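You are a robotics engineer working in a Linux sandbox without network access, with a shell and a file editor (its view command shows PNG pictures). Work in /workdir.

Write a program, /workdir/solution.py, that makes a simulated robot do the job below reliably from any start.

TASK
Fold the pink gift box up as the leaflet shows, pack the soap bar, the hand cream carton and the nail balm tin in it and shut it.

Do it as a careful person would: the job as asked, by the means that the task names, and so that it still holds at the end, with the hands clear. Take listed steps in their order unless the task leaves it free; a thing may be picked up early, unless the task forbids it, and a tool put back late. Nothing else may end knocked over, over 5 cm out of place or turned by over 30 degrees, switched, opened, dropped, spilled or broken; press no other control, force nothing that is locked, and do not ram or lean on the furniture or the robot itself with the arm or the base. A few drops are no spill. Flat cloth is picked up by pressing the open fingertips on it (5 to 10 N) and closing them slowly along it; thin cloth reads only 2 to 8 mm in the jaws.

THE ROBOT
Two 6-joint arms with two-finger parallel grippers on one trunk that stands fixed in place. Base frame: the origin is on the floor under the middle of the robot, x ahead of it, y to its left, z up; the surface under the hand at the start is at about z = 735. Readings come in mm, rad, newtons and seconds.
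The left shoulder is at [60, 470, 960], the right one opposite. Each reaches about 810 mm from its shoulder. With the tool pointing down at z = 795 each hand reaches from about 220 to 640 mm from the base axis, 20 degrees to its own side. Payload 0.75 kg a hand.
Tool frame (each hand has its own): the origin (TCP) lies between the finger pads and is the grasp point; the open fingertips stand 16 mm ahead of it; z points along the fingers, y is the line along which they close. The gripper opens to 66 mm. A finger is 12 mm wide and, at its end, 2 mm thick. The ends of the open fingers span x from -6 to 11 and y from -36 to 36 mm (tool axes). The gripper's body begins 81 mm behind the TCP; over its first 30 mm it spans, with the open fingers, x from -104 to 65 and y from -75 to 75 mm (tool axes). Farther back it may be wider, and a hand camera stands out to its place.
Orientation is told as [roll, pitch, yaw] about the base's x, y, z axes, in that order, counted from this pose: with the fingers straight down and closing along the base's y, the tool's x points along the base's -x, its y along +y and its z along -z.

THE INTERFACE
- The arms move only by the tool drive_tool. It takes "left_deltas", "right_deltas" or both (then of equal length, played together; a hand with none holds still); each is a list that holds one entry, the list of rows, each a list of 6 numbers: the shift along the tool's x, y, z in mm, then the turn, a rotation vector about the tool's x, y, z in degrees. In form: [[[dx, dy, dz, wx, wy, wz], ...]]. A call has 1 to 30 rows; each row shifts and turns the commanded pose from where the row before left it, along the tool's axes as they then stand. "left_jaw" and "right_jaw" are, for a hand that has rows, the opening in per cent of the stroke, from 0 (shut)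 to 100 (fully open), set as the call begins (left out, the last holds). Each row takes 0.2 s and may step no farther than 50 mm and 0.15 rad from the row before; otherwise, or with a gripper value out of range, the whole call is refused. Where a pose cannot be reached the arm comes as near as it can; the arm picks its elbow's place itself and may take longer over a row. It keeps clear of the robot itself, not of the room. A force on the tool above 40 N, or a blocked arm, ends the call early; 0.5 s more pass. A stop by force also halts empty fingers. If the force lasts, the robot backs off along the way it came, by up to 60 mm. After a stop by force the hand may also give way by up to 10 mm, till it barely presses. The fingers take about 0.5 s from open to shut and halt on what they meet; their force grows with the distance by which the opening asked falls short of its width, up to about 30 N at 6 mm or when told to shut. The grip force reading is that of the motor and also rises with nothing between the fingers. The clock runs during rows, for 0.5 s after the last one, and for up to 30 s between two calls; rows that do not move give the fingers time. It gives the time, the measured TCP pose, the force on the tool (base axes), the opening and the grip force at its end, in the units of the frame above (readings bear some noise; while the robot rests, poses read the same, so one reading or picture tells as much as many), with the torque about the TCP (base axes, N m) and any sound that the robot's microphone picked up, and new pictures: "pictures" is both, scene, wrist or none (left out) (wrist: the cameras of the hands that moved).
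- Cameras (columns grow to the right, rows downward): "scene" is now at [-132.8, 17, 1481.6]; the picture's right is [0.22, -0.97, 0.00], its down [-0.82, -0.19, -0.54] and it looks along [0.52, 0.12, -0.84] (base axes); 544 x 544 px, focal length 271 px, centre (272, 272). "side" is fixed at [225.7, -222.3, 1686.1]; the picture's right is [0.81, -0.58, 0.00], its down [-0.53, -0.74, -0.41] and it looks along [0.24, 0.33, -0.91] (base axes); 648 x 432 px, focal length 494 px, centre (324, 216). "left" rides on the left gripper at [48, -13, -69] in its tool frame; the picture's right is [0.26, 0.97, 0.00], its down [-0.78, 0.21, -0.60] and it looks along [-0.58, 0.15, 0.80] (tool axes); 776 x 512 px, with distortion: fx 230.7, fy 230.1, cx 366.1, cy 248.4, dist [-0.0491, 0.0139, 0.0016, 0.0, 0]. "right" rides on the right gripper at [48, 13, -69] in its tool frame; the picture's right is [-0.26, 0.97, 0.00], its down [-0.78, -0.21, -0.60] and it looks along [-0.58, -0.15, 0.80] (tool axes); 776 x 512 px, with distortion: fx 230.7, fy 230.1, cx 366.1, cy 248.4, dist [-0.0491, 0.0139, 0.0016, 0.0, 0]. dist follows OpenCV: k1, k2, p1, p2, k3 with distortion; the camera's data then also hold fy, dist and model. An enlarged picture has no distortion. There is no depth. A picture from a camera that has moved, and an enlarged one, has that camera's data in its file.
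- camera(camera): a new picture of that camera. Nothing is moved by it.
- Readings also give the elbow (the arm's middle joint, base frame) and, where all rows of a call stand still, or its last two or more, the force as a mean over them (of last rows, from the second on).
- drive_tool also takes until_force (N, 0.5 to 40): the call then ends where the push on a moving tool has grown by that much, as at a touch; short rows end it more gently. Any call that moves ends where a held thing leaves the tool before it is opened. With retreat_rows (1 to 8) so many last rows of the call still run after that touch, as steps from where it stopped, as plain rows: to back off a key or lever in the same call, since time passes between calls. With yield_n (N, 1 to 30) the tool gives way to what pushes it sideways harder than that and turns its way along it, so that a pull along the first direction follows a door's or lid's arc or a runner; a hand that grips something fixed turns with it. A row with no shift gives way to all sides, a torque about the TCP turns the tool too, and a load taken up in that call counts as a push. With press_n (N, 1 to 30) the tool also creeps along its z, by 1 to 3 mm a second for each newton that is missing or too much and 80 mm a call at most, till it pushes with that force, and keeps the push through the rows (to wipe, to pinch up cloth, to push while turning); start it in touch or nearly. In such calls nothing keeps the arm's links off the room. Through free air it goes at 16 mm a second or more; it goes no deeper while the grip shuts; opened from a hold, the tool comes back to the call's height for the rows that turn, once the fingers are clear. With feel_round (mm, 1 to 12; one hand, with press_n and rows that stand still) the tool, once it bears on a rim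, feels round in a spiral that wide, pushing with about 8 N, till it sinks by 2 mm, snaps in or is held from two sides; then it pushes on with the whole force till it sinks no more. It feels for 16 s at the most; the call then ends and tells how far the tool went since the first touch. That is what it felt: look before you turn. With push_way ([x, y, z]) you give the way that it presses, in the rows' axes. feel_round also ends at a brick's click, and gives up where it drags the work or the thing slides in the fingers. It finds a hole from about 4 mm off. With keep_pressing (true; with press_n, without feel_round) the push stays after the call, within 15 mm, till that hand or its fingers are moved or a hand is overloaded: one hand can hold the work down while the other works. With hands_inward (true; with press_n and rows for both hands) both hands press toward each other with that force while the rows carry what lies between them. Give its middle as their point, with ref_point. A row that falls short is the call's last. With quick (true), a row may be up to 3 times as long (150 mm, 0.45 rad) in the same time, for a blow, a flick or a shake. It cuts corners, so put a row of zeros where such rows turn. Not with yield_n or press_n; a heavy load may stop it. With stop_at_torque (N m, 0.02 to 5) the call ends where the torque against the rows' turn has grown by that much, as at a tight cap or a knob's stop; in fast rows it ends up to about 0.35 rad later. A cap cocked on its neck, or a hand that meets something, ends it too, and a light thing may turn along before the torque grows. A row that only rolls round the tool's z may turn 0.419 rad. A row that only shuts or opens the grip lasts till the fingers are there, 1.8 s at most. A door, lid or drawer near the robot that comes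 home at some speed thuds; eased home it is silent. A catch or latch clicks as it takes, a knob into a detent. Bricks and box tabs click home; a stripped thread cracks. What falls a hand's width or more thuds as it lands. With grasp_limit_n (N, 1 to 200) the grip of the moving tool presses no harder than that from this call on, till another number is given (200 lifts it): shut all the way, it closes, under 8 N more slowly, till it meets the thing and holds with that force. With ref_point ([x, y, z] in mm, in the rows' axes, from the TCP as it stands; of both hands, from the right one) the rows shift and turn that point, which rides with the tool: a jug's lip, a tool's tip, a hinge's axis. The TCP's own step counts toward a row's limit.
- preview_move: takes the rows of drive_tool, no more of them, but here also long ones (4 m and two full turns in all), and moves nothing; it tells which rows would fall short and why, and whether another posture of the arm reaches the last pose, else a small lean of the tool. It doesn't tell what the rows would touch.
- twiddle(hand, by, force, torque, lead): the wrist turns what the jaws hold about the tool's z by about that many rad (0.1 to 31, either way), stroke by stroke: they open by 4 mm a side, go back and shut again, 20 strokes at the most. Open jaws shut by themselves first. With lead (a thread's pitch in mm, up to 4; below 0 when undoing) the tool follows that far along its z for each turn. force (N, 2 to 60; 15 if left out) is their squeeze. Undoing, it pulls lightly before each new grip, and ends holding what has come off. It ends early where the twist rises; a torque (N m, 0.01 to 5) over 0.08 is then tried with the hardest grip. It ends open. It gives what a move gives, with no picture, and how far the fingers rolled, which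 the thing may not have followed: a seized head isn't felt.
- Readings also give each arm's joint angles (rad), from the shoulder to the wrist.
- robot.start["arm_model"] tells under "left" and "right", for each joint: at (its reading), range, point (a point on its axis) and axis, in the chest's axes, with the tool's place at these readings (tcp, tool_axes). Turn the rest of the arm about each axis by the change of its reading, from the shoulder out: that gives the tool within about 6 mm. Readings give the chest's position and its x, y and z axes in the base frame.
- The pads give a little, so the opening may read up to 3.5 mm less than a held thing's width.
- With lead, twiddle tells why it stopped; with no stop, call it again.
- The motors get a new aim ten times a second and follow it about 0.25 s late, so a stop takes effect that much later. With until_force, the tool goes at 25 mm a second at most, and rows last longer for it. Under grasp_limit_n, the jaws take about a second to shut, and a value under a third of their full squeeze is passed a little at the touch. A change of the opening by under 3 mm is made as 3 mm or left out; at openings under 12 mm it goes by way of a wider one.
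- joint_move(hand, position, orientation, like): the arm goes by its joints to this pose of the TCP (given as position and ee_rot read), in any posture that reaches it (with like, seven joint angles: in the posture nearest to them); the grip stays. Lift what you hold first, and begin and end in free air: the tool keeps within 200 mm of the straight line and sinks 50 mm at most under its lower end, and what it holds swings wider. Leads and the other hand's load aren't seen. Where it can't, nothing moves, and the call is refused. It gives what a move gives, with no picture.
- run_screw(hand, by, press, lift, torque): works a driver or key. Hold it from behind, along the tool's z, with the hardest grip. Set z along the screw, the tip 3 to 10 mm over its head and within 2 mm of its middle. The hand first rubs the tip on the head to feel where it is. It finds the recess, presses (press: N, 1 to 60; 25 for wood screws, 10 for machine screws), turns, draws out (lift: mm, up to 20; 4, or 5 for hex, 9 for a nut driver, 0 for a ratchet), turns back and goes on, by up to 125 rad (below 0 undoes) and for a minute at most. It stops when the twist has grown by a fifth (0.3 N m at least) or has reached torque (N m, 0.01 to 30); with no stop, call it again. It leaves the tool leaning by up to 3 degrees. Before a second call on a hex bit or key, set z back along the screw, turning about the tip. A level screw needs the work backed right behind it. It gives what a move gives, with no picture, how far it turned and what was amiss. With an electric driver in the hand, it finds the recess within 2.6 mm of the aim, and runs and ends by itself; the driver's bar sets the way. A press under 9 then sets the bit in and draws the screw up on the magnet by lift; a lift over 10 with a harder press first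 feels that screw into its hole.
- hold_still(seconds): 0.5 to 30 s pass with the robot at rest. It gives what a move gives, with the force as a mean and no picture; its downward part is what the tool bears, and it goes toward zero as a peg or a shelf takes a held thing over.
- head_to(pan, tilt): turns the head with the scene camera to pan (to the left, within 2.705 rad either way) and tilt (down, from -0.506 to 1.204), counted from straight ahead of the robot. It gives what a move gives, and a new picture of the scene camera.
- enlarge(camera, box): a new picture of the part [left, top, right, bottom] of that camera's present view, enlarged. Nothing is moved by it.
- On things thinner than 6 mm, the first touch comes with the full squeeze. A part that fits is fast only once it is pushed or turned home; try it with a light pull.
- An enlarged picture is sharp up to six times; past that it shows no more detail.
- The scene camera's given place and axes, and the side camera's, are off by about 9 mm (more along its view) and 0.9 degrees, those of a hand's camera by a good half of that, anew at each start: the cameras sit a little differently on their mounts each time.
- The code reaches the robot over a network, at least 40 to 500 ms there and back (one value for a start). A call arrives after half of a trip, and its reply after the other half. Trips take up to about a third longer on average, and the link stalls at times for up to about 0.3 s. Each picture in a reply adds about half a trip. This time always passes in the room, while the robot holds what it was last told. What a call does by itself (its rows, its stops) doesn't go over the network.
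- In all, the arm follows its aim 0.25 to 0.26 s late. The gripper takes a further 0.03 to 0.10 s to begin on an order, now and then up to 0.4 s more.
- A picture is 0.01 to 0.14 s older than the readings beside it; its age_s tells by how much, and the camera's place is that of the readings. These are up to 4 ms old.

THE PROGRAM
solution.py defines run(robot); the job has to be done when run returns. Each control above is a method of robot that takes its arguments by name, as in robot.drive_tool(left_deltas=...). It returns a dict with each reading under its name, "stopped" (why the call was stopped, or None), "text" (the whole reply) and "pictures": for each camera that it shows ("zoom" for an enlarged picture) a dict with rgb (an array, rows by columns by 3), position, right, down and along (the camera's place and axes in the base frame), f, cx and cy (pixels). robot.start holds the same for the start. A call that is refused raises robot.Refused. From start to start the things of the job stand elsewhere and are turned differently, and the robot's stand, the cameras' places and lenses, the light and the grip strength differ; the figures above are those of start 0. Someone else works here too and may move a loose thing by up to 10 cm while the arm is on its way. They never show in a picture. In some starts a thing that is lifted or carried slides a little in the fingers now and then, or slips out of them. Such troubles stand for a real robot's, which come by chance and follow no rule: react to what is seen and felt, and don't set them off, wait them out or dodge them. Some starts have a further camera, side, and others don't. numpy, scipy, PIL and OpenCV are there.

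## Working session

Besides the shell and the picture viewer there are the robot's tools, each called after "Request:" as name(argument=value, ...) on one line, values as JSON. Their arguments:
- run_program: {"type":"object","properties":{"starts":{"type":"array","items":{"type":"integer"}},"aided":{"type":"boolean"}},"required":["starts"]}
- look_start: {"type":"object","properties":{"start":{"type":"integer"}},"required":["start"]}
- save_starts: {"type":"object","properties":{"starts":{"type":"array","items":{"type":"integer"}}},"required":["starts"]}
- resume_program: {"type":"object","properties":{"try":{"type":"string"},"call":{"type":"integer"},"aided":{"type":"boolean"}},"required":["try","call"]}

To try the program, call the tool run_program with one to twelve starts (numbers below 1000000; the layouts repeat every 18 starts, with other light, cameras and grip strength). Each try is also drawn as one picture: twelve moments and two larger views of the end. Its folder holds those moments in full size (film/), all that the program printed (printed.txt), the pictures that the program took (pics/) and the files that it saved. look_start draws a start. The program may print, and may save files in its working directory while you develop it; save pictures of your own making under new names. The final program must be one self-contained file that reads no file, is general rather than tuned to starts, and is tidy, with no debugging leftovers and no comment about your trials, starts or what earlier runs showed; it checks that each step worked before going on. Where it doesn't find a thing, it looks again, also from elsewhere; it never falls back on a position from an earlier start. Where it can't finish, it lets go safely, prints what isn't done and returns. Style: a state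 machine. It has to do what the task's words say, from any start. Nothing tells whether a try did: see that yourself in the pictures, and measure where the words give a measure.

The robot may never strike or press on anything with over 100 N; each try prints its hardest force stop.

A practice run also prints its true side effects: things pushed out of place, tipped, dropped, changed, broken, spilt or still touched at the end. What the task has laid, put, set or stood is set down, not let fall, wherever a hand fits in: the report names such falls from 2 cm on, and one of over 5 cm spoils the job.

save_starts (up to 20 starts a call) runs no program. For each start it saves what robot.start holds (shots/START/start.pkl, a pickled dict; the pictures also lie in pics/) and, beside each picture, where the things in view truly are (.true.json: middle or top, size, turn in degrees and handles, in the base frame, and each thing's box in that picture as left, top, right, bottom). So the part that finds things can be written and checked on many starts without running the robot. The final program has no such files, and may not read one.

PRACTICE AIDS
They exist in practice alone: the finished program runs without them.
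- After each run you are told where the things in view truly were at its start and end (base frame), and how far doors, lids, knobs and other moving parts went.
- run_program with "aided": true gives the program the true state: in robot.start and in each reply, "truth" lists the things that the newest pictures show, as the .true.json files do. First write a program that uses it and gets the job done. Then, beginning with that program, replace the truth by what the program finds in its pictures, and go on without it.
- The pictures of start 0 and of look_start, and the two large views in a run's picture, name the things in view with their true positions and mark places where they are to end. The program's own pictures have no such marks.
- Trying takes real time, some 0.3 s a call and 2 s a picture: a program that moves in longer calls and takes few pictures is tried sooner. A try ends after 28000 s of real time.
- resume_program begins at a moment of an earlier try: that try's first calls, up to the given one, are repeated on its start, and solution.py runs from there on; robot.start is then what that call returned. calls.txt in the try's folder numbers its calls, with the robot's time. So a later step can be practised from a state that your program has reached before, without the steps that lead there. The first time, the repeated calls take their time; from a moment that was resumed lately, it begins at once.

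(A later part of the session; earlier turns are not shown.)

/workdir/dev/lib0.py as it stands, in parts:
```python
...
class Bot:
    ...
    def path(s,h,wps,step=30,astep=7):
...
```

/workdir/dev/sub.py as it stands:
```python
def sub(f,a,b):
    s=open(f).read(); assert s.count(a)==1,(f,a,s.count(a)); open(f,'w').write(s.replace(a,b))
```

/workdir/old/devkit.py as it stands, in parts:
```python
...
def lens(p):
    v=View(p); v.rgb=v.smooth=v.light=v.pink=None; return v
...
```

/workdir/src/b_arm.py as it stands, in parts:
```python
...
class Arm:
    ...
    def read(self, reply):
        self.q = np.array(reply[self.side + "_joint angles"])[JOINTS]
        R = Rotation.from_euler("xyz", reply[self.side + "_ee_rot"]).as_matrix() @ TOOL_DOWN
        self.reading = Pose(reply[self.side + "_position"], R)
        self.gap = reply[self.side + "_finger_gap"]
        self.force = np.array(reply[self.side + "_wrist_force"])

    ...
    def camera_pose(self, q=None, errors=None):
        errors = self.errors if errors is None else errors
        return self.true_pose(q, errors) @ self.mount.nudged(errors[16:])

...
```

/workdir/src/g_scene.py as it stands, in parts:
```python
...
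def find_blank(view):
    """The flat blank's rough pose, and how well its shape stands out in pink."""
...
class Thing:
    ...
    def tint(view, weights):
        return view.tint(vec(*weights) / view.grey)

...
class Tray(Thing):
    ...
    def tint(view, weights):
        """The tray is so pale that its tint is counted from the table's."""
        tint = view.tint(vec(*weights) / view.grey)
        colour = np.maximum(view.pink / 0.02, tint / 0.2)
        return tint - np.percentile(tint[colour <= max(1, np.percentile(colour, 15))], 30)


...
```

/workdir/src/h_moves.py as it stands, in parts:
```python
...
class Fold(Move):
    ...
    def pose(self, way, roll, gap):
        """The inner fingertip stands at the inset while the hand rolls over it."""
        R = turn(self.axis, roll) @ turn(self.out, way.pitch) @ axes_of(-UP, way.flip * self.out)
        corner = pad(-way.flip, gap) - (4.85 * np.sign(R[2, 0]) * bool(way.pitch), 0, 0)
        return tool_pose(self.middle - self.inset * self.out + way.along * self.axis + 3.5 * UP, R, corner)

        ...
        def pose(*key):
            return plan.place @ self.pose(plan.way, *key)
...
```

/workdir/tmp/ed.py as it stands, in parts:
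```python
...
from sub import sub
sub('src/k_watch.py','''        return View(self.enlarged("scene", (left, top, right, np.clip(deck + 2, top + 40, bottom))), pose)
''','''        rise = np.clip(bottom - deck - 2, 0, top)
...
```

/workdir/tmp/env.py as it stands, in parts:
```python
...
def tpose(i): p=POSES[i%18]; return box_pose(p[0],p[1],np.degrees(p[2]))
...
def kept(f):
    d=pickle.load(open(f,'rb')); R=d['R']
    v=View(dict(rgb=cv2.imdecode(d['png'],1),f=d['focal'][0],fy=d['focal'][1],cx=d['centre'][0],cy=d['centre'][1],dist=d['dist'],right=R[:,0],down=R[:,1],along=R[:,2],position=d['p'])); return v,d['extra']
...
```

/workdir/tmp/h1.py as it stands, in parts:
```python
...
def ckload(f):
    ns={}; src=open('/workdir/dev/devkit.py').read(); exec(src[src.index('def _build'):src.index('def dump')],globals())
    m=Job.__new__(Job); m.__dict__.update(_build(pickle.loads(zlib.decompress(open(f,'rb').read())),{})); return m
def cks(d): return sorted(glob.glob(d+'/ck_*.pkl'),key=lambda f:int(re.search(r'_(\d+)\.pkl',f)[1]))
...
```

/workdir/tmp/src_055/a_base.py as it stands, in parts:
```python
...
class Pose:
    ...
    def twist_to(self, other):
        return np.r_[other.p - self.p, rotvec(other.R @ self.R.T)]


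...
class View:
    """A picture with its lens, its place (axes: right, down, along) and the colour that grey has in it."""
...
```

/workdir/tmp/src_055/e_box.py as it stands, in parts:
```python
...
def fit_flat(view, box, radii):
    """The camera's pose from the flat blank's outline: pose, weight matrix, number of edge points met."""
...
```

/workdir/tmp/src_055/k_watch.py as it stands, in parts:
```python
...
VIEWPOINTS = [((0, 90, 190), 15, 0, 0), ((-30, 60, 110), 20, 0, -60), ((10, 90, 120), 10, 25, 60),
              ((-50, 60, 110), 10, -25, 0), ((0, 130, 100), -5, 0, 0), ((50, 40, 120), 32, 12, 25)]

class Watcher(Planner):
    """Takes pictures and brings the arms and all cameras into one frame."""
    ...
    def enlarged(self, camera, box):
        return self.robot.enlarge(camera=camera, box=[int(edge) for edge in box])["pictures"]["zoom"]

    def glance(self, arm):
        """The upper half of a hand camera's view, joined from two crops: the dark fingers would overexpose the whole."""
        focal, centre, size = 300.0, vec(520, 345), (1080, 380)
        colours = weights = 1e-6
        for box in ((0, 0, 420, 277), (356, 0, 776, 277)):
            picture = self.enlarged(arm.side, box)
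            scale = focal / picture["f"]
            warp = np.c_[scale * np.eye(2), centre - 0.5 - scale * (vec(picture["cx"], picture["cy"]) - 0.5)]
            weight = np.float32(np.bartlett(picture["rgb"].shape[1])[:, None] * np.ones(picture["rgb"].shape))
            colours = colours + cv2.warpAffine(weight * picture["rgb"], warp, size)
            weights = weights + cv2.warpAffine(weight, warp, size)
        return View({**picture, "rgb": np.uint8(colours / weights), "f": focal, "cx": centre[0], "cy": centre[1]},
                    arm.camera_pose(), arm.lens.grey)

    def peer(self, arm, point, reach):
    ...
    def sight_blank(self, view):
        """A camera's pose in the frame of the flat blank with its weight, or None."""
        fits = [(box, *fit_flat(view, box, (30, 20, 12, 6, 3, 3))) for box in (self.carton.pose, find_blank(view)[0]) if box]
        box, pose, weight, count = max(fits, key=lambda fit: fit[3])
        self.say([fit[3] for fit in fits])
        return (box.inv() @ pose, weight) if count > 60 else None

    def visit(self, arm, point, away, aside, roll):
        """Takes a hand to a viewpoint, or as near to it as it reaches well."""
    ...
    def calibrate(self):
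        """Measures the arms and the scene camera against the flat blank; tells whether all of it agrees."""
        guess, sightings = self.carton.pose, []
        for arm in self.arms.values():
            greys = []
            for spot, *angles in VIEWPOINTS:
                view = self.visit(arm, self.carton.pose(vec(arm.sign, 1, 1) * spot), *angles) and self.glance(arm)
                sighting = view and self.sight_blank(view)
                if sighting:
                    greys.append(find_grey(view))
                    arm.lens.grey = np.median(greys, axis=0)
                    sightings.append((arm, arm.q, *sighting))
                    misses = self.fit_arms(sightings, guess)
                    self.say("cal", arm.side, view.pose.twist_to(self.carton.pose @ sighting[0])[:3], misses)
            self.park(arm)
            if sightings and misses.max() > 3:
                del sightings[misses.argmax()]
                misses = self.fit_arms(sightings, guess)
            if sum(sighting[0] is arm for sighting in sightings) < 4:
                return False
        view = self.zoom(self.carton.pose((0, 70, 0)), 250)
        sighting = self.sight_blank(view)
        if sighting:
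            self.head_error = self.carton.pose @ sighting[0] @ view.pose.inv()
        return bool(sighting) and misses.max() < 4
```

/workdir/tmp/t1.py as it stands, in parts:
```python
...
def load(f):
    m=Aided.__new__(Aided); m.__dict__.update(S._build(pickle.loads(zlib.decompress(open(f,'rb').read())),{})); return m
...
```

View /workdir/tmp/a.png

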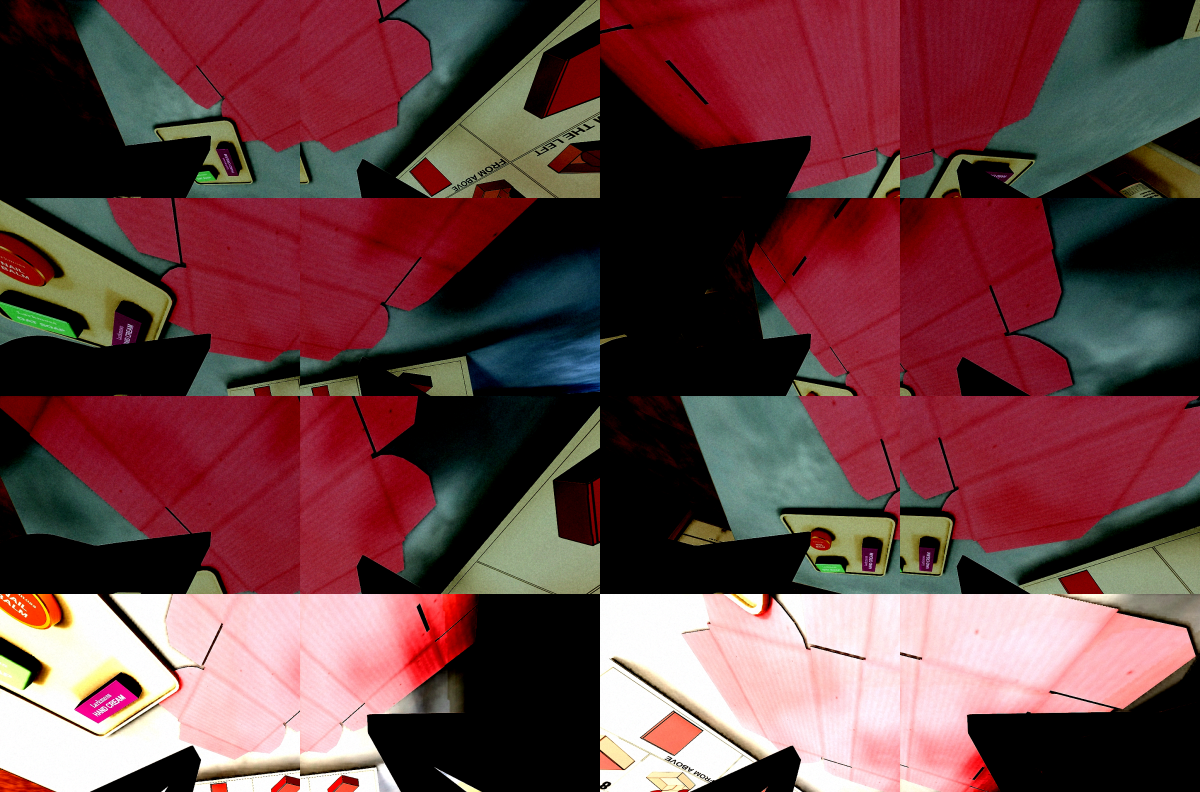

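```bash
cd /workdir && cat > tmp/x2.py <<'EOF'
from h1 import *
import json
def pics(d):
    out=[]
    for f in sorted(glob.glob(d+'/pics/*_zoom.json')):
        j=json.load(open(f))
        if not (380<j['f']<470 and j['cy']>420): continue
        j['rgb']=cv2.imread(f[:-4]+'png')[...,::-1].copy(); j['n']=f[-13:-10]; j.pop('dist',None); out.append(j)
    return [(a,b) for a,b in zip(out,out[1:]) if a['cx']>400>b['cx']]
class A: pass
def join(pair):
    it=iter(pair); w=A(); w.enlarged=lambda *a:next(it); arm=A(); arm.side='x'; arm.camera_pose=lambda:None; arm.lens=A(); arm.lens.grey=1.0
    return Watcher.glance(w,arm)
if __name__=='__main__':
  for s,run in ((67,'066'),(63,'066'),(50,'066')):
    box=tpose(s)
    for pair in pics(f'/workdir/runs/{run}_start{s}')[:48]:
        sat=[(p['rgb']>=254).mean().round(2) for p in pair]
        if max(sat)<0.1: continue
        v=join(pair); row=[]
        for boost in (0,45,70):
            v.pink=v.tint(vec(1,-2,1)/3)*np.maximum(1,boost/(260-v.smooth[...,1]))
            fits=[(b,*fit_flat(v,b,(30,20,12,6,3,3))) for b in (box,find_blank(v)[0]) if b]
            b,p,w,c=max(fits,key=lambda f:f[3]); row+=[[f[3] for f in fits],(v.pose.twist_to(box@b.inv()@p)[:3]).round()]
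        print(s,pair[0]['n'],*map(float,sat),*row)
EOF
cd tmp && python3 x2.py
```

```text
67 034 0.68 0.13 [44, 46] [   8.  -55. -237.] [115, 115] [12.  5. -2.] [134, 135] [13.  5. -2.]
67 037 0.52 0.36 [19, 9] [-14. -14. -10.] [117, 19] [ 3.  4. -4.] [129, 13] [ 3.  4. -4.]
67 042 0.38 0.18 [47, 51] [23. 30. 21.] [61, 59] [28. 33. 21.] [61, 61] [30. 34. 21.]
67 046 0.71 0.49 [27, 1] [-344.  217.  -19.] [21, 14] [-145.  -85.  -30.] [28, 15] [-140. -101.   22.]
67 049 0.64 0.16 [10, 20] [-109.   52. -130.] [20, 19] [-23.  12.  -9.] [15, 22] [ 62.   6. -36.]
67 053 0.28 0.34 [84, 84] [17.  3.  1.] [94, 95] [18.  3.  2.] [93, 90] [19.  2.  2.]
67 085 0.49 0.26 [55, 56] [-59.   4.  14.] [149, 148] [11.  7. -2.] [150, 150] [11.  7. -2.]
67 088 0.45 0.2 [12, 38] [667. 270.  -5.] [101, 103] [-2.  7. -6.] [101, 104] [-1.  6. -6.]
67 092 0.47 0.27 [44, 38] [14. -2. -4.] [68, 46] [15. -3. -5.] [43, 34] [ 40. 236. -68.]
67 095 0.67 0.38 [15, 2] [-81. 230. -12.] [19, 6] [ 74. -96.  96.] [38, 14] [-86. 222. 165.]
67 099 0.72 0.25 [6, 1] [ 2.  1. -3.] [28, 24] [-38. -87.  57.] [36, 20] [-105.  -54.  -59.]
67 102 0.31 0.25 [74, 82] [-1002.    71.    27.] [65, 65] [ 98. -25. -52.] [77, 77] [26.  0. -2.]
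67 131 0.77 0.13 [50, 30] [-48.  -5.  14.] [71, 58] [  69.  -49. -102.] [96, 34] [14.  4. -2.]
67 134 0.5 0.28 [19, 10] [-10. -14. -10.] [134, 122] [ 3.  4. -4.] [136, 124] [ 3.  4. -4.]
67 138 0.32 0.36 [43, 15] [49. 13. -1.] [47, 55] [-134.  227.  -25.] [40, 50] [-104.  232.  -22.]
67 141 0.57 0.45 [8, 35] [-142. -231.   53.] [58, 40] [-11.  21. 101.] [72, 44] [-19.  45. 133.]
67 144 0.51 0.25 [36, 34] [12.  6. -2.] [52, 21] [111.   3.  38.] [51, 42] [175.  61.   3.]
67 148 0.7 0.32 [18, 32] [ 423.  461. -138.] [33, 9] [-2. 16. 15.] [36, 118] [ 504.  -16. -206.]
67 175 0.54 0.13 [45, 40] [-12. -25. -21.] [158, 158] [12.  5. -2.] [159, 159] [12.  5. -2.]
67 178 0.52 0.36 [21, 21] [-19. -16.  -9.] [122, 111] [ 3.  4. -4.] [128, 121] [ 3.  4. -4.]
67 182 0.37 0.43 [26, 15] [44. 13.  3.] [33, 13] [46. 33. 14.] [39, 14] [40. 41. 22.]
67 185 0.56 0.34 [13, 7] [-23.  40. -78.] [72, 54] [12.  4.  2.] [61, 65] [10.  6. 64.]
67 189 0.58 0.23 [16, 24] [ -94.   59. -127.] [40, 30] [194. 169. -24.] [38, 16] [171. 181. -45.]
67 192 0.32 0.3 [40, 37] [21. -2.  0.] [102, 102] [18.  2.  2.] [99, 100] [18.  2.  2.]
63 008 0.0 0.11 [171, 171] [ 9.  4. -0.] [171, 171] [ 9.  4. -0.] [171, 171] [ 9.  3. -0.]
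63 016 0.09 0.16 [147, 147] [2. 8. 3.] [147, 147] [2. 8. 3.] [139, 139] [2. 9. 3.]
63 020 0.12 0.1 [119, 119] [ 9.  4. -4.] [119, 119] [ 9.  4. -4.] [124, 124] [ 9.  4. -4.]
63 033 0.35 0.16 [209, 209] [-1. -0.  3.] [210, 210] [-1.  1.  3.] [198, 197] [-3.  1.  4.]
63 038 0.33 0.21 [133, 133] [ 3. -2.  2.] [129, 36] [0. 1. 3.] [124, 38] [ 3. -2.  2.]
63 042 0.2 0.52 [24, 61] [-2.  4.  8.] [106, 6] [-0.  1.  7.] [105, 13] [-0.  0.  7.]
63 046 0.41 0.26 [99, 99] [-5.  3.  3.] [91, 90] [-5.  3.  2.] [83, 83] [-6.  2.  2.]
63 050 0.27 0.17 [84, 84] [-4.  1.  3.] [59, 83] [-4.  1.  3.] [66, 85] [-3.  0.  2.]
63 053 0.32 0.24 [120, 120] [-1.  2.  5.] [115, 115] [-1.  4.  5.] [107, 107] [-2.  4.  5.]
50 011 0.0 0.16 [123, 123] [14. -0. -1.] [123, 123] [14. -0. -1.] [123, 123] [14. -1. -0.]
50 020 0.0 0.15 [129, 128] [ 6.  7. -6.] [129, 129] [ 5.  7. -6.] [129, 129] [ 5.  7. -6.]
50 023 0.21 0.0 [98, 98] [ 7. 10. -3.] [98, 98] [ 7. 10. -3.] [98, 98] [ 7. 10. -3.]
50 036 0.2 0.13 [106, 106] [-0. 14. -7.] [106, 106] [-0. 13. -7.] [107, 107] [-1. 17. -6.]
50 040 0.28 0.07 [98, 98] [15.  2. -8.] [94, 94] [16.  2. -8.] [93, 93] [16.  2. -8.]
50 044 0.22 0.18 [146, 45] [14.  5. -6.] [147, 43] [14.  5. -6.] [137, 50] [14.  4. -6.]
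50 048 0.27 0.06 [71, 71] [13.  5. -9.] [52, 54] [16.  4. -8.] [53, 51] [18.  5. -8.]
50 051 0.23 0.03 [56, 56] [16.  7.  3.] [56, 56] [17.  8.  3.] [51, 51] [14. 15. -1.]
```

```bash
cd /workdir && cat > tmp/x3.py <<'EOF'
from h1 import *
import json
for d in sorted(glob.glob('/workdir/runs/0[56]*_start*')):
    if not os.path.exists(d+'/out.txt'): continue
    t=open(d+'/out.txt').read(); m=[np.linalg.norm(np.array(x.split(),float)) for x in re.findall(r'^cal \w+ \[([^\]]*)\]',t,re.M)]
    if not m or not cks(d): continue
    j=ckload(cks(d)[0]); he=j.head.pose.twist_to(j.head_error@j.head.pose)
    print(d[-11:],len(m),round(max(m)),he[:3].round(),end=' | ')
EOF
cd tmp && python3 x3.py
```

```text
050_start18 12 8 [ 9.  5. 11.] | 050_start19 12 8 [16.  4. -0.] | 050_start20 12 9 [ 3. 11. -6.] | 050_start21 12 8 [-4.  5. 13.] | 050_start22 12 10 [-12.   3.  10.] | 050_start24 12 9 [6. 9. 7.] | 050_start25 11 9 [9. 8. 2.] | 050_start26 12 19 [8. 4. 1.] | 050_start27 12 7 [ 9. -1.  9.] | 050_start30 12 17 [ 7.  3. -8.] | 054_start23 12 16 [18.  6.  2.] | 054_start28 12 11 [11.  2. -3.] | 054_start29 11 6 [13. 13. -2.] | 054_start31 11 12 [ 3. 12. 15.] | 054_start32 12 6 [-3.  3. 14.] | 054_start33 12 9 [-8.  4. -8.] | 054_start34 12 7 [19.  0.  5.] | 054_start35 12 7 [ 6. -4.  6.] | 054_start38 12 16 [ 12.   1. -13.] | 054_start42 12 4 [7. 8. 8.] | 054_start45 12 7 [-4. -1. 19.] | 054_start48 11 11 [ 7. 10.  6.] | 060_start36 12 6 [12. 11. -8.] | 060_start37 12 10 [16.  3. 10.] | 060_start39 12 12 [  0.  -0. -10.] | 060_start40 12 10 [-4. 10.  4.] | 060_start43 12 8 [ 7. 10. 10.] | 060_start44 12 8 [ 5.  0. 21.] | 060_start46 12 11 [ 9.  5. 15.] | 060_start49 12 150 [ 66. -31.  -9.] | 060_start51 12 11 [-2.  3.  4.] | 060_start52 12 16 [16.  5.  1.] | 060_start56 12 8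 [-1. 13. 17.] | 060_start60 12 5 [5. 3. 4.] | Traceback (most recent call last):
  File "/workdir/tmp/x3.py", line 7, in <module>
    j=ckload(cks(d)[0]); he=j.head.pose.twist_to(j.head_error@j.head.pose)
  File "/workdir/tmp/h1.py", line 6, in ckload
    m=Job.__new__(Job); m.__dict__.update(_build(pickle.loads(zlib.decompress(open(f,'rb').read())),{})); return m
                                                              ~~~~~~~~~~~~~~~^^^^^^^^^^^^^^^^^^^^^
zlib.error: Error -5 while decompressing data: incomplete or truncated stream
```

```bash
cd /workdir && python3 - <<'EOF'
import sys; sys.path.insert(0,'dev')
from sub import sub
sub('src/k_watch.py','''        return self.robot.enlarge(camera=camera, box=[int(edge) for edge in box])["pictures"]["zoom"]
''','''        """An enlarged picture. The exposure flickers, so one that is washed out is taken again and the darkest kept."""
        pictures, whites = [], []
        while len(pictures) < 5 and min(whites, default=1) > 0.15:
            pictures.append(self.robot.enlarge(camera=camera, box=[int(edge) for edge in box])["pictures"]["zoom"])
            whites.append((pictures[-1]["rgb"][..., 1] > 252).mean())
        return pictures[np.argmin(whites)]
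''')
sub('src/k_watch.py','''        return View({**picture, "rgb": np.uint8(colours / weights), "f": focal, "cx": centre[0], "cy": centre[1]},
                    arm.camera_pose(), arm.lens.grey)
''','''        view = View({**picture, "rgb": np.uint8(colours / weights), "f": focal, "cx": centre[0], "cy": centre[1]},
                    arm.camera_pose(), arm.lens.grey)
        view.pink *= np.maximum(1, 45 / (260 - view.smooth[..., 1]))  # pink fades toward white
        return view
''')
sub('src/k_watch.py','''        fits = [(box, *fit_flat(view, box, (30, 20, 12, 6, 3, 3))) for box in (self.carton.pose, find_blank(view)[0]) if box]
        box, pose, weight, count = max(fits, key=lambda fit: fit[3])
        self.say([fit[3] for fit in fits])
        return (box.inv() @ pose, weight) if count > 60 else None
''','''        best, most = None, 60
        for box, wide in ((self.carton.pose, ()), (self.carton.pose, (30, 20)), (find_blank(view)[0], (30, 20))):
            pose, weight, count = fit_flat(view, box, wide + (12, 6, 3, 3)) if box else (None, None, 0)
            if count > most and np.linalg.norm((self.carton.pose @ box.inv() @ pose).p - view.pose.p) < 40:
                best, most = (box.inv() @ pose, weight), count
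        self.say([most])
        return best
''')
sub('src/k_watch.py','''            greys = []
            for spot, *angles in VIEWPOINTS:
                view = self.visit(arm, self.carton.pose(vec(arm.sign, 1, 1) * spot), *angles) and self.glance(arm)
''','''            greys = []
            for i, (spot, *angles) in enumerate(VIEWPOINTS):
                if i >= 6 and len(greys) >= 5:
                    break
                view = self.visit(arm, self.carton.pose(vec(arm.sign, 1, 1) * spot), *angles) and self.glance(arm)
''')
sub('src/k_watch.py','''((50, 40, 120), 32, 12, 25)]''','''((50, 40, 120), 32, 12, 25),
              ((-40, 100, 150), 5, -15, -30), ((20, 110, 150), 20, 15, 40), ((30, 60, 100), 0, 0, -40),
              ((0, 60, 160), 25, -10, 10), ((-20, 120, 130), 0, 10, 70), ((40, 100, 110), 15, -20, -70)]''')
EOF
cat src/h_moves.py
```

```text
# ---------------------------------------------------------------- folding moves
# A move is worked out in the box frame, from a carton that lies at the origin.

X_AXIS, Y_AXIS = vec(1, 0, 0), vec(0, 1, 0)
NO_PUSH = np.zeros(3)
FLIPS = (1, -1)
DWELL = 8.0
LOCKED = dict.fromkeys(("left", "right", "front", "rim", "inner", "left front ear", "right front ear"), 90)
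FULL_GRIP = 200
SKIN = Solid(finger_corners(1, 0, 60)).edge_points(1.5)
SHUT_SKIN = np.vstack([SKIN, SKIN * (1, -1, 1)])


def side_of(name):
    return -1 if "left" in name else 1


def drawn_back(pose, distance):
    return pose.shifted(-distance * pose.R[:, 2])


def clamp(box, name, spot, inward, pitch, flip):
    """The tool pose with a fingertip on each face of a panel, pointing along `inward` turned by the pitch."""
    frame = box.frame(name)
    normal = frame.R[:, 2]
    return tool_pose(frame(vec(*spot, 0)), turn(normal, pitch) @ axes_of(frame.R @ inward, flip * normal))


def press_on(box, name, spot, R, finger, gap):
    """The tool pose at which one finger, with its tip over a spot, just touches a panel's outer face."""
    frame, edges = box.frame(name), PANEL_EDGES[name]
    pose = tool_pose(frame(vec(*spot, 0)), R, TIP + (0, finger * (gap / 2 + 0.4), 0))
    skin = (frame.inv() @ pose)((SKIN + (0, gap / 2, 0)) * (1, finger, 1) if gap else SHUT_SKIN)
    over = (skin[:, :2] @ edges[:, :2].T + edges[:, 2] < 0).all(1)
    return pose.shifted(-frame.R[:, 2] * (skin[over, 2].max() + CARD / 2))


def pad(finger, gap, depth=0.0):
    """The point of a finger's inner face that lies `depth` behind its tip."""
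    return TIP + (0, finger * (gap / 2 - 0.4 + 0.095 * depth), -depth)


class Pin(Move):
    """Bears on the box with shut fingers, clear of all that stands up in the given stages."""

    def __init__(self, ways, stages, force):
        points = np.vstack([stage.everything for stage in stages])
        points = points[np.unique(np.round(points / 3), axis=0, return_index=True)[1]]
        super().__init__("hold the box down", ways, [Stage(points[points[:, 2] > CARD + 2])] * 2)
        self.force = force

    @staticmethod
    def way(touch, effort):
        return Way([drawn_back(touch, 25).shifted(8 * UP), touch.shifted(5 * UP)], 0, effort, touch=touch)

    @classmethod
    @lru_cache(None)
    def ways_to(cls, xs, ys, on_wall=False, effort=0.0):
        """Ways to set the fingertips on a flat panel, or the fingers' flank on a side wall."""
        ways = []
        for lean, azimuth, yaw in product((0, 15, 27, 38, 48, 60), range(0, 360, 30), range(0, 360, 45)):
            R = axes_of(pointing(azimuth, lean), pointing(yaw))
            skin = (SHUT_SKIN - TIP) @ R.T
            for x in xs:
                if -np.sign(x) * R[0, 2] > 0.5 if on_wall else lean < 50 and (lean or not azimuth):
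                    flank = skin[np.abs(12 - np.sign(x) * skin[:, 0]) < 1.2] if on_wall else skin
                    tip = vec(x, 0, HEIGHT + 1 if on_wall else CARD) - flank[flank[:, 2].argmin()]
                    ways += [cls.way(tool_pose(tip + y * Y_AXIS, R), effort + (lean / (70 if on_wall else 40)) ** 2)
                             for y in ys]
        return ways

    @classmethod
    def behind(cls, stages):
        xs = (-65, -30, 30, 65)
        return cls(cls.ways_to(xs, (30, 85)) + cls.ways_to(xs, (150,), effort=3), stages, 11)

    def perform(self, job, plan):
        job.approach(plan)
        arm, touch = plan.arm, plan.place @ plan.way.touch
        job.move(arm, touch.shifted(7 * UP), free=True)
        if touch(TIP)[2] > TABLE + 20:
            job.settle(arm, touch.shifted(4 * UP), 0.9)
        job.move(arm, touch.shifted(0.5 * UP), speed=2, rest=0)
        job.press(arm, self.force)

    def release(self, job, plan):
        job.move(plan.arm, plan.poses[1], speed=3, push=NO_PUSH, rest=0)
        job.move(plan.arm, plan.poses[0])


class Fold(Move):
    """Lifts a flat panel or bends it over: one fingertip bears inside the crease while the other draws the edge in."""

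    POISE, SLACK, ROLL = 1.0, 14, 35  # the hand's roll at rest, once a lifted panel has sprung back, and at most
    LIFTED, PUSH = 39, 13

    def __init__(self, box, name, top, inset):
        parent, point, axis, outline = PANELS[name]
        self.axis = vec(*axis, 0)
        self.out = cross(UP, self.axis)
        corners = np.c_[outline, np.zeros(len(outline))]
        widths = (corners - vec(*point, 0)) @ self.out
        self.width = widths.max()
        self.middle = corners[widths > self.width - 0.5].mean(0) - self.width * self.out
        self.angle, self.top = max(0, box.angles[name]), top
        self.pinch = 4 + np.ptp(corners @ self.axis) / 35
        self.straddle = min(inset, FULL_GAP - 4.5 - self.width * cosd(self.angle - 3))
        if self.angle < self.LIFTED:
            self.inset = self.straddle = min(self.straddle, 14)
            keys = [(self.angle, self.POISE, 66), (self.angle + 22, self.ROLL / 2, 60), (45, self.ROLL, 66)]
        else:
            self.inset = inset
            keys = [(self.angle, self.POISE, 66), (self.angle, self.last_roll(), 66), (top, self.last_roll(), 10)]
        keys, ways = keys[:1] + keys, []
        for along, pitch, flip in product((0,) if "wing" in name else (-30, 0, 30), range(-36, 37, 12), FLIPS):
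            way = Way([None] * 4, [key[2] for key in keys], (pitch / 20) ** 2 + (along / 40) ** 2,
                      along=along, pitch=pitch, flip=flip)
            way.poses = [self.pose(way, roll, gap) for _, roll, gap in keys]
            way.poses[0] = way.poses[0].shifted(58 * UP + (self.inset - self.straddle) * self.out)
            ways.append(way)
        touch = (parent, name, name + " front ear", name + " back ear")
        super().__init__("fold the " + name, ways, [Stage.of(box.bent({name: key[0]}), touch) for key in keys])
        self.outcomes = [box.bent({name: 46 if self.angle < self.LIFTED else SET_SHARE * top - 5})]
        self.swept = swept([box.bent({name: angle}).points() for angle in range(50, top, 10)])

    def pose(self, way, roll, gap):
        """The inner fingertip stands at the inset while the hand rolls over it."""
        R = turn(self.axis, roll) @ turn(self.out, way.pitch) @ axes_of(-UP, way.flip * self.out)
        corner = pad(-way.flip, gap) - (4.85 * np.sign(R[2, 0]) * bool(way.pitch), 0, 0)
        return tool_pose(self.middle - self.inset * self.out + way.along * self.axis + 3.5 * UP, R, corner)

    def last_roll(self):
        """The roll that keeps the inner finger clear of the panel when it is bent farthest."""
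        left = 178.5 - self.top
        slope = np.degrees(np.arctan2(self.width * sind(left), self.width * cosd(left) - self.inset + 3))
        return np.clip(85 - slope, 25, self.ROLL) if self.top > 120 else self.ROLL

    def span(self, angle, roll):
        """The gap at which the outer finger holds the panel at an angle."""
        depth = self.width * sind(angle - roll) - self.inset * sind(roll)
        by_edge = self.inset * cosd(roll) + self.width * cosd(angle - roll) - 0.095 * depth - 1
        return max(by_edge, (self.inset * sind(angle) + 1) / sind(angle - roll) if angle - roll > 60 else 0)

    def perform(self, job, plan):
        arm, (hover, level) = plan.arm, job.approach(plan)[:2]

        def pose(*key):
            return plan.place @ self.pose(plan.way, *key)
        job.move(arm, hover.shifted(-52 * UP), speed=12, free=True)
        job.move(arm, level.shifted(6 * UP), speed=3, free=True)
        job.settle(arm, level.shifted(6 * UP), tries=2)
        job.move(arm, level, speed=2, rest=0)
        job.press(arm, self.PUSH)
        self.inset = (self.middle - (plan.place.inv() @ arm.true_pose())(pad(-plan.way.flip, arm.gap))) @ self.out
        (self.lift if self.angle < self.LIFTED else self.bend)(job, arm, pose)
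        job.move(arm, level.shifted(6 * UP), push=NO_PUSH, speed=4, rest=0)
        job.move(arm, hover)

    def lift(self, job, arm, pose):
        """Pinches the panel's edge and rolls it up, stroke by stroke, until it is steep enough to yield to the jaws."""
        angle = self.angle
        for _ in range(6):
            gap = self.span(angle, 0)
            job.move(arm, pose(np.clip(0.35 * angle - 1.6, self.POISE, 4), gap + 3), speed=1.5, jaw=gap + 3,
                     grasp_limit_n=self.pinch)
            if angle < 8:
                self.level(job, arm, lambda roll: pose(roll, gap + 3))
            job.move(arm, jaw=gap - 16, rest=2, push=-(self.pinch + 9) * UP)
            job.say("stroke", self.inset, angle, gap, arm.gap)
            yielded = arm.gap < gap - 12
            angle = min(34, SET_SHARE * self.roll_up(job, arm, pose, angle) - 7)
            job.move(arm, pose(self.SLACK, arm.gap), speed=12, rest=0, push=-self.PUSH * UP)
            self.let_go(job, arm, pose, self.SLACK, 10)
            if yielded:
                return
        job.guesses.reverse()

    def level(self, job, arm, rolled):
        """Feels for the table with the outer fingertip and brings it just down to it, so the inner one bears the load."""
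        outer = max(pad(1, arm.gap), pad(-1, arm.gap), key=lambda tip: rolled(self.ROLL)(tip)[2])
        job.move(arm, *map(rolled, np.linspace(self.POISE, -2.2, 10)), push=-(self.pinch + 9) * UP)
        table = arm.reading(outer)[2]
        job.move(arm, *map(rolled, np.linspace(-2.2, 0.5, 6)))
        roll = 0.5
        while roll > -2.4 and (height := arm.reading(outer)[2] - table) > 0.12:
            roll -= max(0.15, 0.5 * height)
            job.move(arm, rolled(roll))
        job.say("level", roll, arm.reading(outer)[2] - table)

    def roll_up(self, job, arm, pose, angle):
        """Rolls the hand, and with it the pinched edge, over the inner fingertip; gives the panel's new angle."""
        while angle > 12 and self.span(angle, 0) > arm.gap + 3.5:
            angle += 1
        rolls = np.linspace(0, self.ROLL, 9)[1:]
        angles = rolls + np.degrees(np.arcsin(np.minimum(0.9, sind(angle + 1) + self.inset * sind(rolls) / self.width)))
        job.move(arm, *[pose(roll, self.span(bent, roll) - roll / 9) for roll, bent in zip(rolls, angles)], speed=6, rest=8)
        return angles[-1]

    def bend(self, job, arm, pose):
        """Shuts the jaws step by step, so that the outer finger bends the panel past upright."""
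        last = self.span(self.angle, 6)
        job.move(arm, pose(6, min(last, FULL_GAP)), speed=4, jaw=last, rest=0)
        for angle in np.linspace(self.angle, self.top, 120):
            roll = np.clip(angle - 72, 6, self.last_roll())
            gap = self.span(angle, roll)
            if last - gap > (2 if angle == self.top else 5.5):
                job.move(arm, pose(roll, gap), speed=30, jaw=gap, rest=0, grasp_limit_n=14)
                last = gap
                if arm.gap > gap + 13:
                    job.say("jammed", angle, gap, arm.gap)
                    return self.let_go(job, arm, pose, roll, 6)
        if self.top > 120:
            job.move(arm, pose(roll, gap), speed=3, push=-16 * UP, jaw=0, rest=2)
        job.wait(DWELL)
        job.probe(arm, "bent", self.inset, gap)
        return self.let_go(job, arm, pose, roll, 6)

    def let_go(self, job, arm, pose, roll, push):
        for gap in np.linspace(arm.gap, FULL_GAP, 2 + int((FULL_GAP - arm.gap) / 9))[1:]:
            job.move(arm, pose(roll, gap), jaw=gap, rest=0, speed=12, grasp_limit_n=FULL_GRIP, push=-push * UP)
        job.move(arm, pose(self.POISE, FULL_GAP), speed=12, rest=0, push=-self.PUSH * UP)


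class Lead(Move):
    """Clamps an upright panel from above and leads the box through states; it dwells between two legs."""

    def __init__(self, what, grips, legs, pitches, speed):
        self.legs, self.speed, self.outcomes = legs, speed, legs[-1][-1:]
        states = [legs[0][0]] + legs[0][::max(1, len(legs[0]) // 5)] + [legs[0][-1]] + [legs[-1][-1]] * 2
        ways = []
        for (name, y, effort), pitch, flip in product(grips, pitches, FLIPS):
            grip = (name, (side_of(name) * 122, y), -side_of(name) * X_AXIS, pitch, flip)
            poses = [clamp(state, *grip) for state in states]
            poses[0], poses[-1] = drawn_back(poses[0], 42), drawn_back(poses[-1], 42)
            ways.append(Way(poses, [20, 20] + [2] * (len(poses) - 4) + [16, 16], effort + (pitch / max(pitches)) ** 2,
                            grip=grip))
        super().__init__(what, ways, [Stage.of(state, [grip[0] for grip in grips]) for state in states])

    @classmethod
    def swivel(cls, box, ear, top):
        """Swings an ear inward round its crease, well past square."""
        wall, angle = PANELS[ear][0], box.angles[ear]
        square = box.bent({wall: min(90, box.angles[wall])})
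        legs = [[square.bent({ear: between}) for between in np.linspace(*leg)[1:]] for leg in ((angle, top, 16), (top, 88, 6))]
        move = cls("fold the " + ear, [(ear, -94 if "front" in ear else 94, 0)], [[box] + legs[0], legs[1]],
                   range(-30, 31, 10), 22)
        spots = Pin.ways_to((-68, -35, 0, 35, 68), (-150, -90, 0, 90, 150)) \
            + Pin.ways_to((-side_of(ear) * HALF_X,), (-35, 0, 35), on_wall=True, effort=4)
        move.helpers = [(Pin(spots, move.stages, 8), slice(None))]
        return move

    @classmethod
    def by_wall(cls, what, *legs):
        walls = [wall for wall in SIDES if legs[0][0].angles[wall] > 60]
        return cls(what, [(wall, y, (y / 30) ** 2) for wall in walls for y in (-15, 0, 15)], legs, range(-50, 51, 10), 14)

    @classmethod
    def tip_forward(cls, box, top):
        """Bends the front crease by tipping the box forward onto its front wall."""
        states = [box.at(pivot(vec(0, -HALF_Y, CARD / 2), X_AXIS, angle)).bent({"front": max(angle, box.angles["front"])})
                  for angle in np.linspace(0, top, 8)]
        back = [state.bent({"front": max(state.angles["front"], 0.54 * top)}) for state in states[::-1]]
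        return cls.by_wall("raise the front wall", states, back)

    @classmethod
    def rock(cls, what, box, *angles):
        """Rocks the box about its back crease, through these angles of its floor."""
        angles = (box.angles["floor"],) + angles
        return cls.by_wall(what, *[[box.bent({"floor": angle, "back": max(angle, box.angles["back"])})
                                    for angle in np.linspace(first, last, 8)] for first, last in zip(angles, angles[1:])])

    def perform(self, job, plan, pin=None):
        arm = plan.arm
        if pin:
            pin.move.perform(job, pin)
        job.approach(plan)
        job.move(arm, plan.poses[1], speed=10, free=True)
        job.move(arm, jaw=0, rest=2, grasp_limit_n=FULL_GRIP)
        job.say("clamped", arm.gap)
        for leg in self.legs:
            job.move(arm, *[plan.place @ clamp(state, *plan.way.grip) for state in leg[1:]], speed=self.speed)
            if leg is not self.legs[-1]:
                job.wait(DWELL)
                job.probe(arm, "top")
        job.move(arm, jaw=16)
        job.move(arm, plan.poses[-1], speed=12)
        if pin:
            pin.move.release(job, pin)


def drag(box, lane, tray):
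    """The move that takes the box along a free lane. A tray that lies on the blank is held back by its far side."""
    move = Lead.by_wall("move the box", [box] + [box.at(place.shifted(3 * UP)) for place in lane] + [box.at(lane[-1])])
    move.swept = move.swept[:0]
    if tray:
        touches = [(tray.shifted(2.5 * UP) @ way.touch, way.effort) for way in Pin.ways_to((-74, 0, 74), (-84, 0, 84))]
        aways = cdist([touch(TIP) for touch, _ in touches], box.points()[::3]).min(1)
        pin = Pin([Pin.way(touch, effort + (80 / away) ** 2) for (touch, effort), away in zip(touches, aways)], move.stages, 6)
        pin.meets = ("tray",)
        move.helpers = [(pin, slice(None))]
    return move


def curled(box, front, curl):
    return box.bent({"front": front, "rim": min(90, curl), "inner": max(0, curl - 90)})


class Curl(Move):
    """Forks the front wall up, takes its top between the jaws and bends that inward at the rim."""

    FORK, SLOTS = 44, [10, 10, 10, 7, 7, 30, 30]

    def __init__(self, box):
        front = box.angles["front"]
        shares = (0, 0, 0, 0.28, 0.56, 0.81, 1)
        lifts = [box.bent({"front": front + (76 - front) * share}) for share in shares]
        bends = [curled(box, *key) for key in ((76, 0), (66, 14), (53, 35), (40, 58), (28, 82), (38, 45), (38, 45))]
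        ways = []
        for x, lean, pitch, flip in product(range(-40, 41, 20), (0, 12), range(-30, 31, 10), FLIPS):
            R = turn(Y_AXIS, pitch) @ axes_of(-UP, flip * Y_AXIS)
            poses = [tool_pose(state.frame("inner")(vec(x + 60 * tand(pitch), -165.1 - 2 * share, 0)),
                               turn(X_AXIS, lean * (1 - share)) @ R, pad(-flip, self.FORK, 14 + 10 * share))
                     for share, state in zip(shares, lifts)]
            poses[1] = poses[1].shifted(-(10 + 14 * tand(lean + 5)) * Y_AXIS)
            poses[0] = poses[1].shifted(30 * UP)
            for state, slot in zip(bends[:-2], self.SLOTS):
                fulcrum = state.frame("front")(vec(x, -103.5 - state.angles["rim"] / 18, CARD / 2))
                lever = state.frame("inner")(vec(x, -167.1, -CARD / 2)) - fulcrum
                tilt = np.arctan2(-lever[1], lever[2]) - np.arcsin((slot - 0.8) / np.linalg.norm(lever)) - 0.095 / cosd(pitch)
                poses.append(tool_pose(fulcrum, rot(tilt * X_AXIS) @ R, pad(flip, slot)))
            poses.append(clamp(bends[-1], "inner", (x, -140), Y_AXIS, pitch, flip))
            ways.append(Way(poses + [drawn_back(poses[-1], 55)], [self.FORK] * 7 + self.SLOTS,
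                            ((12 - lean) / 20) ** 2 + (pitch / 30) ** 2, flip=flip))
        stages = [Stage.of(state, ("inner", "rim", "front")) for state in lifts + bends]
        super().__init__("bend the front wall's top", ways, stages, [(Pin.behind(stages), slice(None))])
        self.outcomes = [curled(box, 42, 45)]

    def perform(self, job, plan, pin):
        pin.move.perform(job, pin)
        arm, poses, wide = plan.arm, job.approach(plan), self.SLOTS[0] + 8
        job.move(arm, poses[1], speed=8, free=True)
        job.move(arm, poses[2], speed=4)
        job.move(arm, *poses[3:7], speed=6)
        job.move(arm, poses[6].shifted(-plan.way.flip * poses[6].R[:, 1] * (self.FORK - wide) / 2), speed=12, jaw=wide, rest=0)
        job.move(arm, poses[7], speed=8)
        job.move(arm, jaw=self.SLOTS[0])
        for pose, gap in zip(poses[8:12], self.SLOTS[1:]):
            job.move(arm, pose, speed=12, jaw=gap)
        job.wait(DWELL)
        job.probe(arm, "bent")
        job.move(arm, poses[12], speed=14, jaw=self.SLOTS[-1])
        job.move(arm, poses[13], speed=12)
        pin.move.release(job, pin)


class Roll(Move):
    """Pushes the front wall upright, wipes the inner wall down inside it, and has the rim pressed until the tabs click."""

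    def __init__(self, box):
        front, curl = box.angles["front"], box.angles["rim"] + box.angles["inner"]
        # the front wall's angle, the curl, the fingertip's distance from the rim, the gap
        keys = [(front - 10, curl, 36, 0), (front - 10, curl, 36, 0), (front + 4, curl + 6, 35, 0), (62, curl + 14, 34, 13),
                (74, curl + 19, 34, 24), (79, max(74, curl + 22), 34, 35), (81, max(83, curl + 24), 34, 45),
                (81, max(93, curl + 26), 36, 53), (83, max(105, curl + 28), 36, 53), (87, max(118, curl + 30), 37, 48),
                (90, 135, 39, 42), (90, 152, 41, 31), (90, 166, 42, 20), (90, 180, 42, 8)]
        keys = keys if curl < 180 else [(90, 166, 42, 30)] * 2 + keys[-2:]
        states = [curled(box, *key[:2]) for key in keys]
        ways = []
        for x, pitch, flip in product((-40, -15, 15, 40), range(-30, 31, 15), FLIPS):
            R = turn(Y_AXIS, pitch) @ axes_of(-UP, flip * Y_AXIS)
            poses = [press_on(state, "inner", (x, -116.2 - key[2]), R, flip, key[3]) for key, state in zip(keys, states)]
            poses[0] = poses[0].shifted(max(30, HEIGHT + 20 - poses[0](TIP)[2]) * UP)
            ways.append(Way(poses, [key[3] for key in keys], (pitch / 30) ** 2))
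        stages = [Stage.of(state, ("front", "rim", "inner", "left front ear", "right front ear"))
                  for state in [box, box] + states[2:]]
        on_rim = [Pin.way(tool_pose((x, -56, 54.5), axes_of(pointing(90 + 90 * np.sign(x) + skew, lean), flip * X_AXIS)),
                          (lean / 40) ** 2)
                  for x, lean, skew, flip in product((-70, -50, 50, 70), (0, 15, 27, 38), (-30, 0, 30), FLIPS)]
        press = Pin(on_rim, stages[-1:], 12)
        press.in_sight = False
        super().__init__("roll the front wall in", ways, stages, [(Pin.behind(stages), slice(None)), (press, slice(-1, None))])
        self.outcomes = [box.bent(LOCKED), curled(box, 52, 104)]

    def perform(self, job, plan, pin, press):
        pin.move.perform(job, pin)
        arm, poses = plan.arm, job.approach(plan)
        job.move(arm, poses[1], speed=8, free=True)
        for pose, gap in zip(poses[2:], plan.way.gaps[2:]):
            job.move(arm, pose, speed=7, jaw=gap, rest=0)
        job.move(arm, jaw=0, rest=3, grasp_limit_n=FULL_GRIP)
        job.move(arm, jaw=0, rest=3, grasp_limit_n=4)
        job.probe(arm, "pinched")
        if not 3 < arm.gap < 10:
            raise Trouble("the front wall isn't between the jaws")
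        job.carton = job.carton.bent(LOCKED)
        pin.move.release(job, pin)
        press.move.perform(job, press)
        press.move.release(job, press)
        job.park(press.arm)
        job.move(arm, jaw=30, rest=3, grasp_limit_n=FULL_GRIP)
        job.move(arm, poses[-1].shifted(65 * UP), speed=12)


def fork(lean, flip, way):
    """A hand with its jaws along x that leans along +y or -y: its axes, its tips' foremost edge, its flank's overhang."""
    R = turn(X_AXIS, way * lean) @ axes_of(-UP, flip * X_AXIS)
    camera_ahead = way * R[1, 0] > 0
    return R, vec(8.33 if camera_ahead else -1.37, 0, 16), (13.5 if camera_ahead else 20.5) - lean


class Shut(Move):
    """Pushes the back wall up and the lid over, while the other hand holds the box and then tucks the flap in."""

    GAP, AJAR = 60, 57

    def __init__(self, box):
        back, lid, flap = (box.angles[name] for name in ("back", "lid", "flap"))
        keys = [(back + (90 - back) * share, lid, flap) for share in (0, 0, 0, 1 / 3, 2 / 3, 1)] \
            + [(91, lid + (self.AJAR + 3 - lid) * share, flap) for share in (1 / 4, 2 / 4, 3 / 4, 1)] \
            + [(90, self.AJAR + 3, 105), (90, 77, 100), (90, 92, 90)]
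        states = [box.bent(dict(zip(("back", "lid", "flap"), key))) for key in keys]
        ways = []
        for first, last, flip in product((-15, 0, 15), (10, 20, 30, 40), FLIPS):
            poses = [self.push(state, first, last, flip) for state in states]
            poses[1] = poses[1].shifted((14 + max(0, 45 * tand(fork(first, flip, -1)[2]))) * Y_AXIS)
            poses[0] = poses[1].shifted(50 * UP)
            ways += self.across(poses, ((last - 25) / 25) ** 2 + ((first - 15) / 30) ** 2)
        stages = [Stage.of(state, ("lid", "flap", "left wing", "right wing")) for state in states]
        below_wing = [way for way in Pin.ways_to((-HALF_X, HALF_X), (-42,), on_wall=True) if abs(way.touch.R[0, 2]) > 0.7]
        pin = Pin(below_wing, stages[5:8], 12)
        super().__init__("shut the lid", ways, stages, [(pin, slice(10)), (self.tuck(box, states[10]), slice(9, 12))])
        self.outcomes = [box.bent({"back": 90, "lid": 90, "flap": 90})] \
            + [box.bent({"back": 52, "lid": sprung}) for sprung in (5, 30, 50)]

    def across(self, poses, effort):
        return [Way([pose.shifted(x * X_AXIS) for pose in poses], self.GAP, effort + (x / 20) ** 2) for x in (-20, 0, 20)]

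    def push(self, box, first, last, flip):
        """The fingers' flank meets the lid's edge while the lid leans back; later their tips meet its face."""
        tilt = box.angles["back"] + box.angles["lid"] - 90
        R, edge, overhang = fork(np.interp(tilt, (-50, 10), (first, last)), flip, -1)
        if tilt >= overhang:
            return press_on(box, "lid", (flip * self.GAP / 2, 161.5), R, 1, self.GAP)
        depth = np.interp(tilt, (-50, -10), (25, 62.5))
        return tool_pose(box.frame("lid")(vec(0, 224, -CARD / 2)) + depth * pointing(90, overhang), R, edge)

    def tuck(self, box, tucked):
        """The move that pushes the flap's edge in over the front wall."""
        track = [box.bent({"back": 90, "lid": self.AJAR, "flap": flap}).frame("flap")(vec(0, 269.3, -CARD / 2))
                 for flap in np.linspace(box.angles["flap"], 105, 5)]
        track[-1][1] = -48
        track = [track[0] + (0, -14, 40), track[0] + (0, -14, 0)] + track
        ways = []
        for lean, flip in product((10, 18, 26, 34, 42), FLIPS):
            R, edge, overhang = fork(lean, flip, 1)
            depths = np.clip(np.array(track)[:, 2] - 65 - 9.7 * sind(lean), 0, 20)
            poses = [tool_pose(point - depth * vec(0, tand(overhang) * (point[1] < -49), 1), R, edge)
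                     for point, depth in zip(track, depths)]
            ways += self.across(poses + [poses[-1].shifted(vec(0, -45, 20))], ((overhang + 3) / 15) ** 2)
        stage = Stage.of(tucked, ("flap", "front", "rim", "inner", "left front ear", "right front ear"))
        move = Move("tuck the flap in", ways, [stage] * (len(track) + 1))
        move.in_sight = False
        return move

    def perform(self, job, plan, pin, tuck):
        pin.move.perform(job, pin)
        arm, poses = plan.arm, job.approach(plan)
        job.move(arm, poses[1], speed=12, free=True)
        job.move(arm, *poses[2:6], speed=9)
        job.probe(pin.arm, "upright")
        job.move(arm, *poses[6:8], speed=5)
        job.move(arm, *poses[8:10], speed=3)
        job.probe(pin.arm, "ajar")
        pin.move.release(job, pin)
        job.carton = job.carton.bent({"back": 90, "lid": self.AJAR})
        job.approach(tuck)
        job.move(tuck.arm, tuck.poses[1], speed=8, free=True)
        job.probe(pin.arm, "ready")
        job.move(tuck.arm, *tuck.poses[2:5], speed=4)
        job.move(tuck.arm, *tuck.poses[5:-1], speed=3)
        job.probe(pin.arm, "in")
        job.move(arm, poses[11], speed=2)
        job.move(tuck.arm, tuck.poses[-1], speed=8)
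        job.probe(pin.arm, "off")
        job.carton = job.carton.bent({"lid": 90, "flap": 90})
        job.park(tuck.arm)
        job.move(arm, poses[12], speed=2)
        job.press(arm, 8)
        job.wait(DWELL + 2)
        job.move(arm, poses[12].shifted(20 * UP), speed=3, push=NO_PUSH)
        job.move(arm, poses[12].shifted(60 * UP))
```

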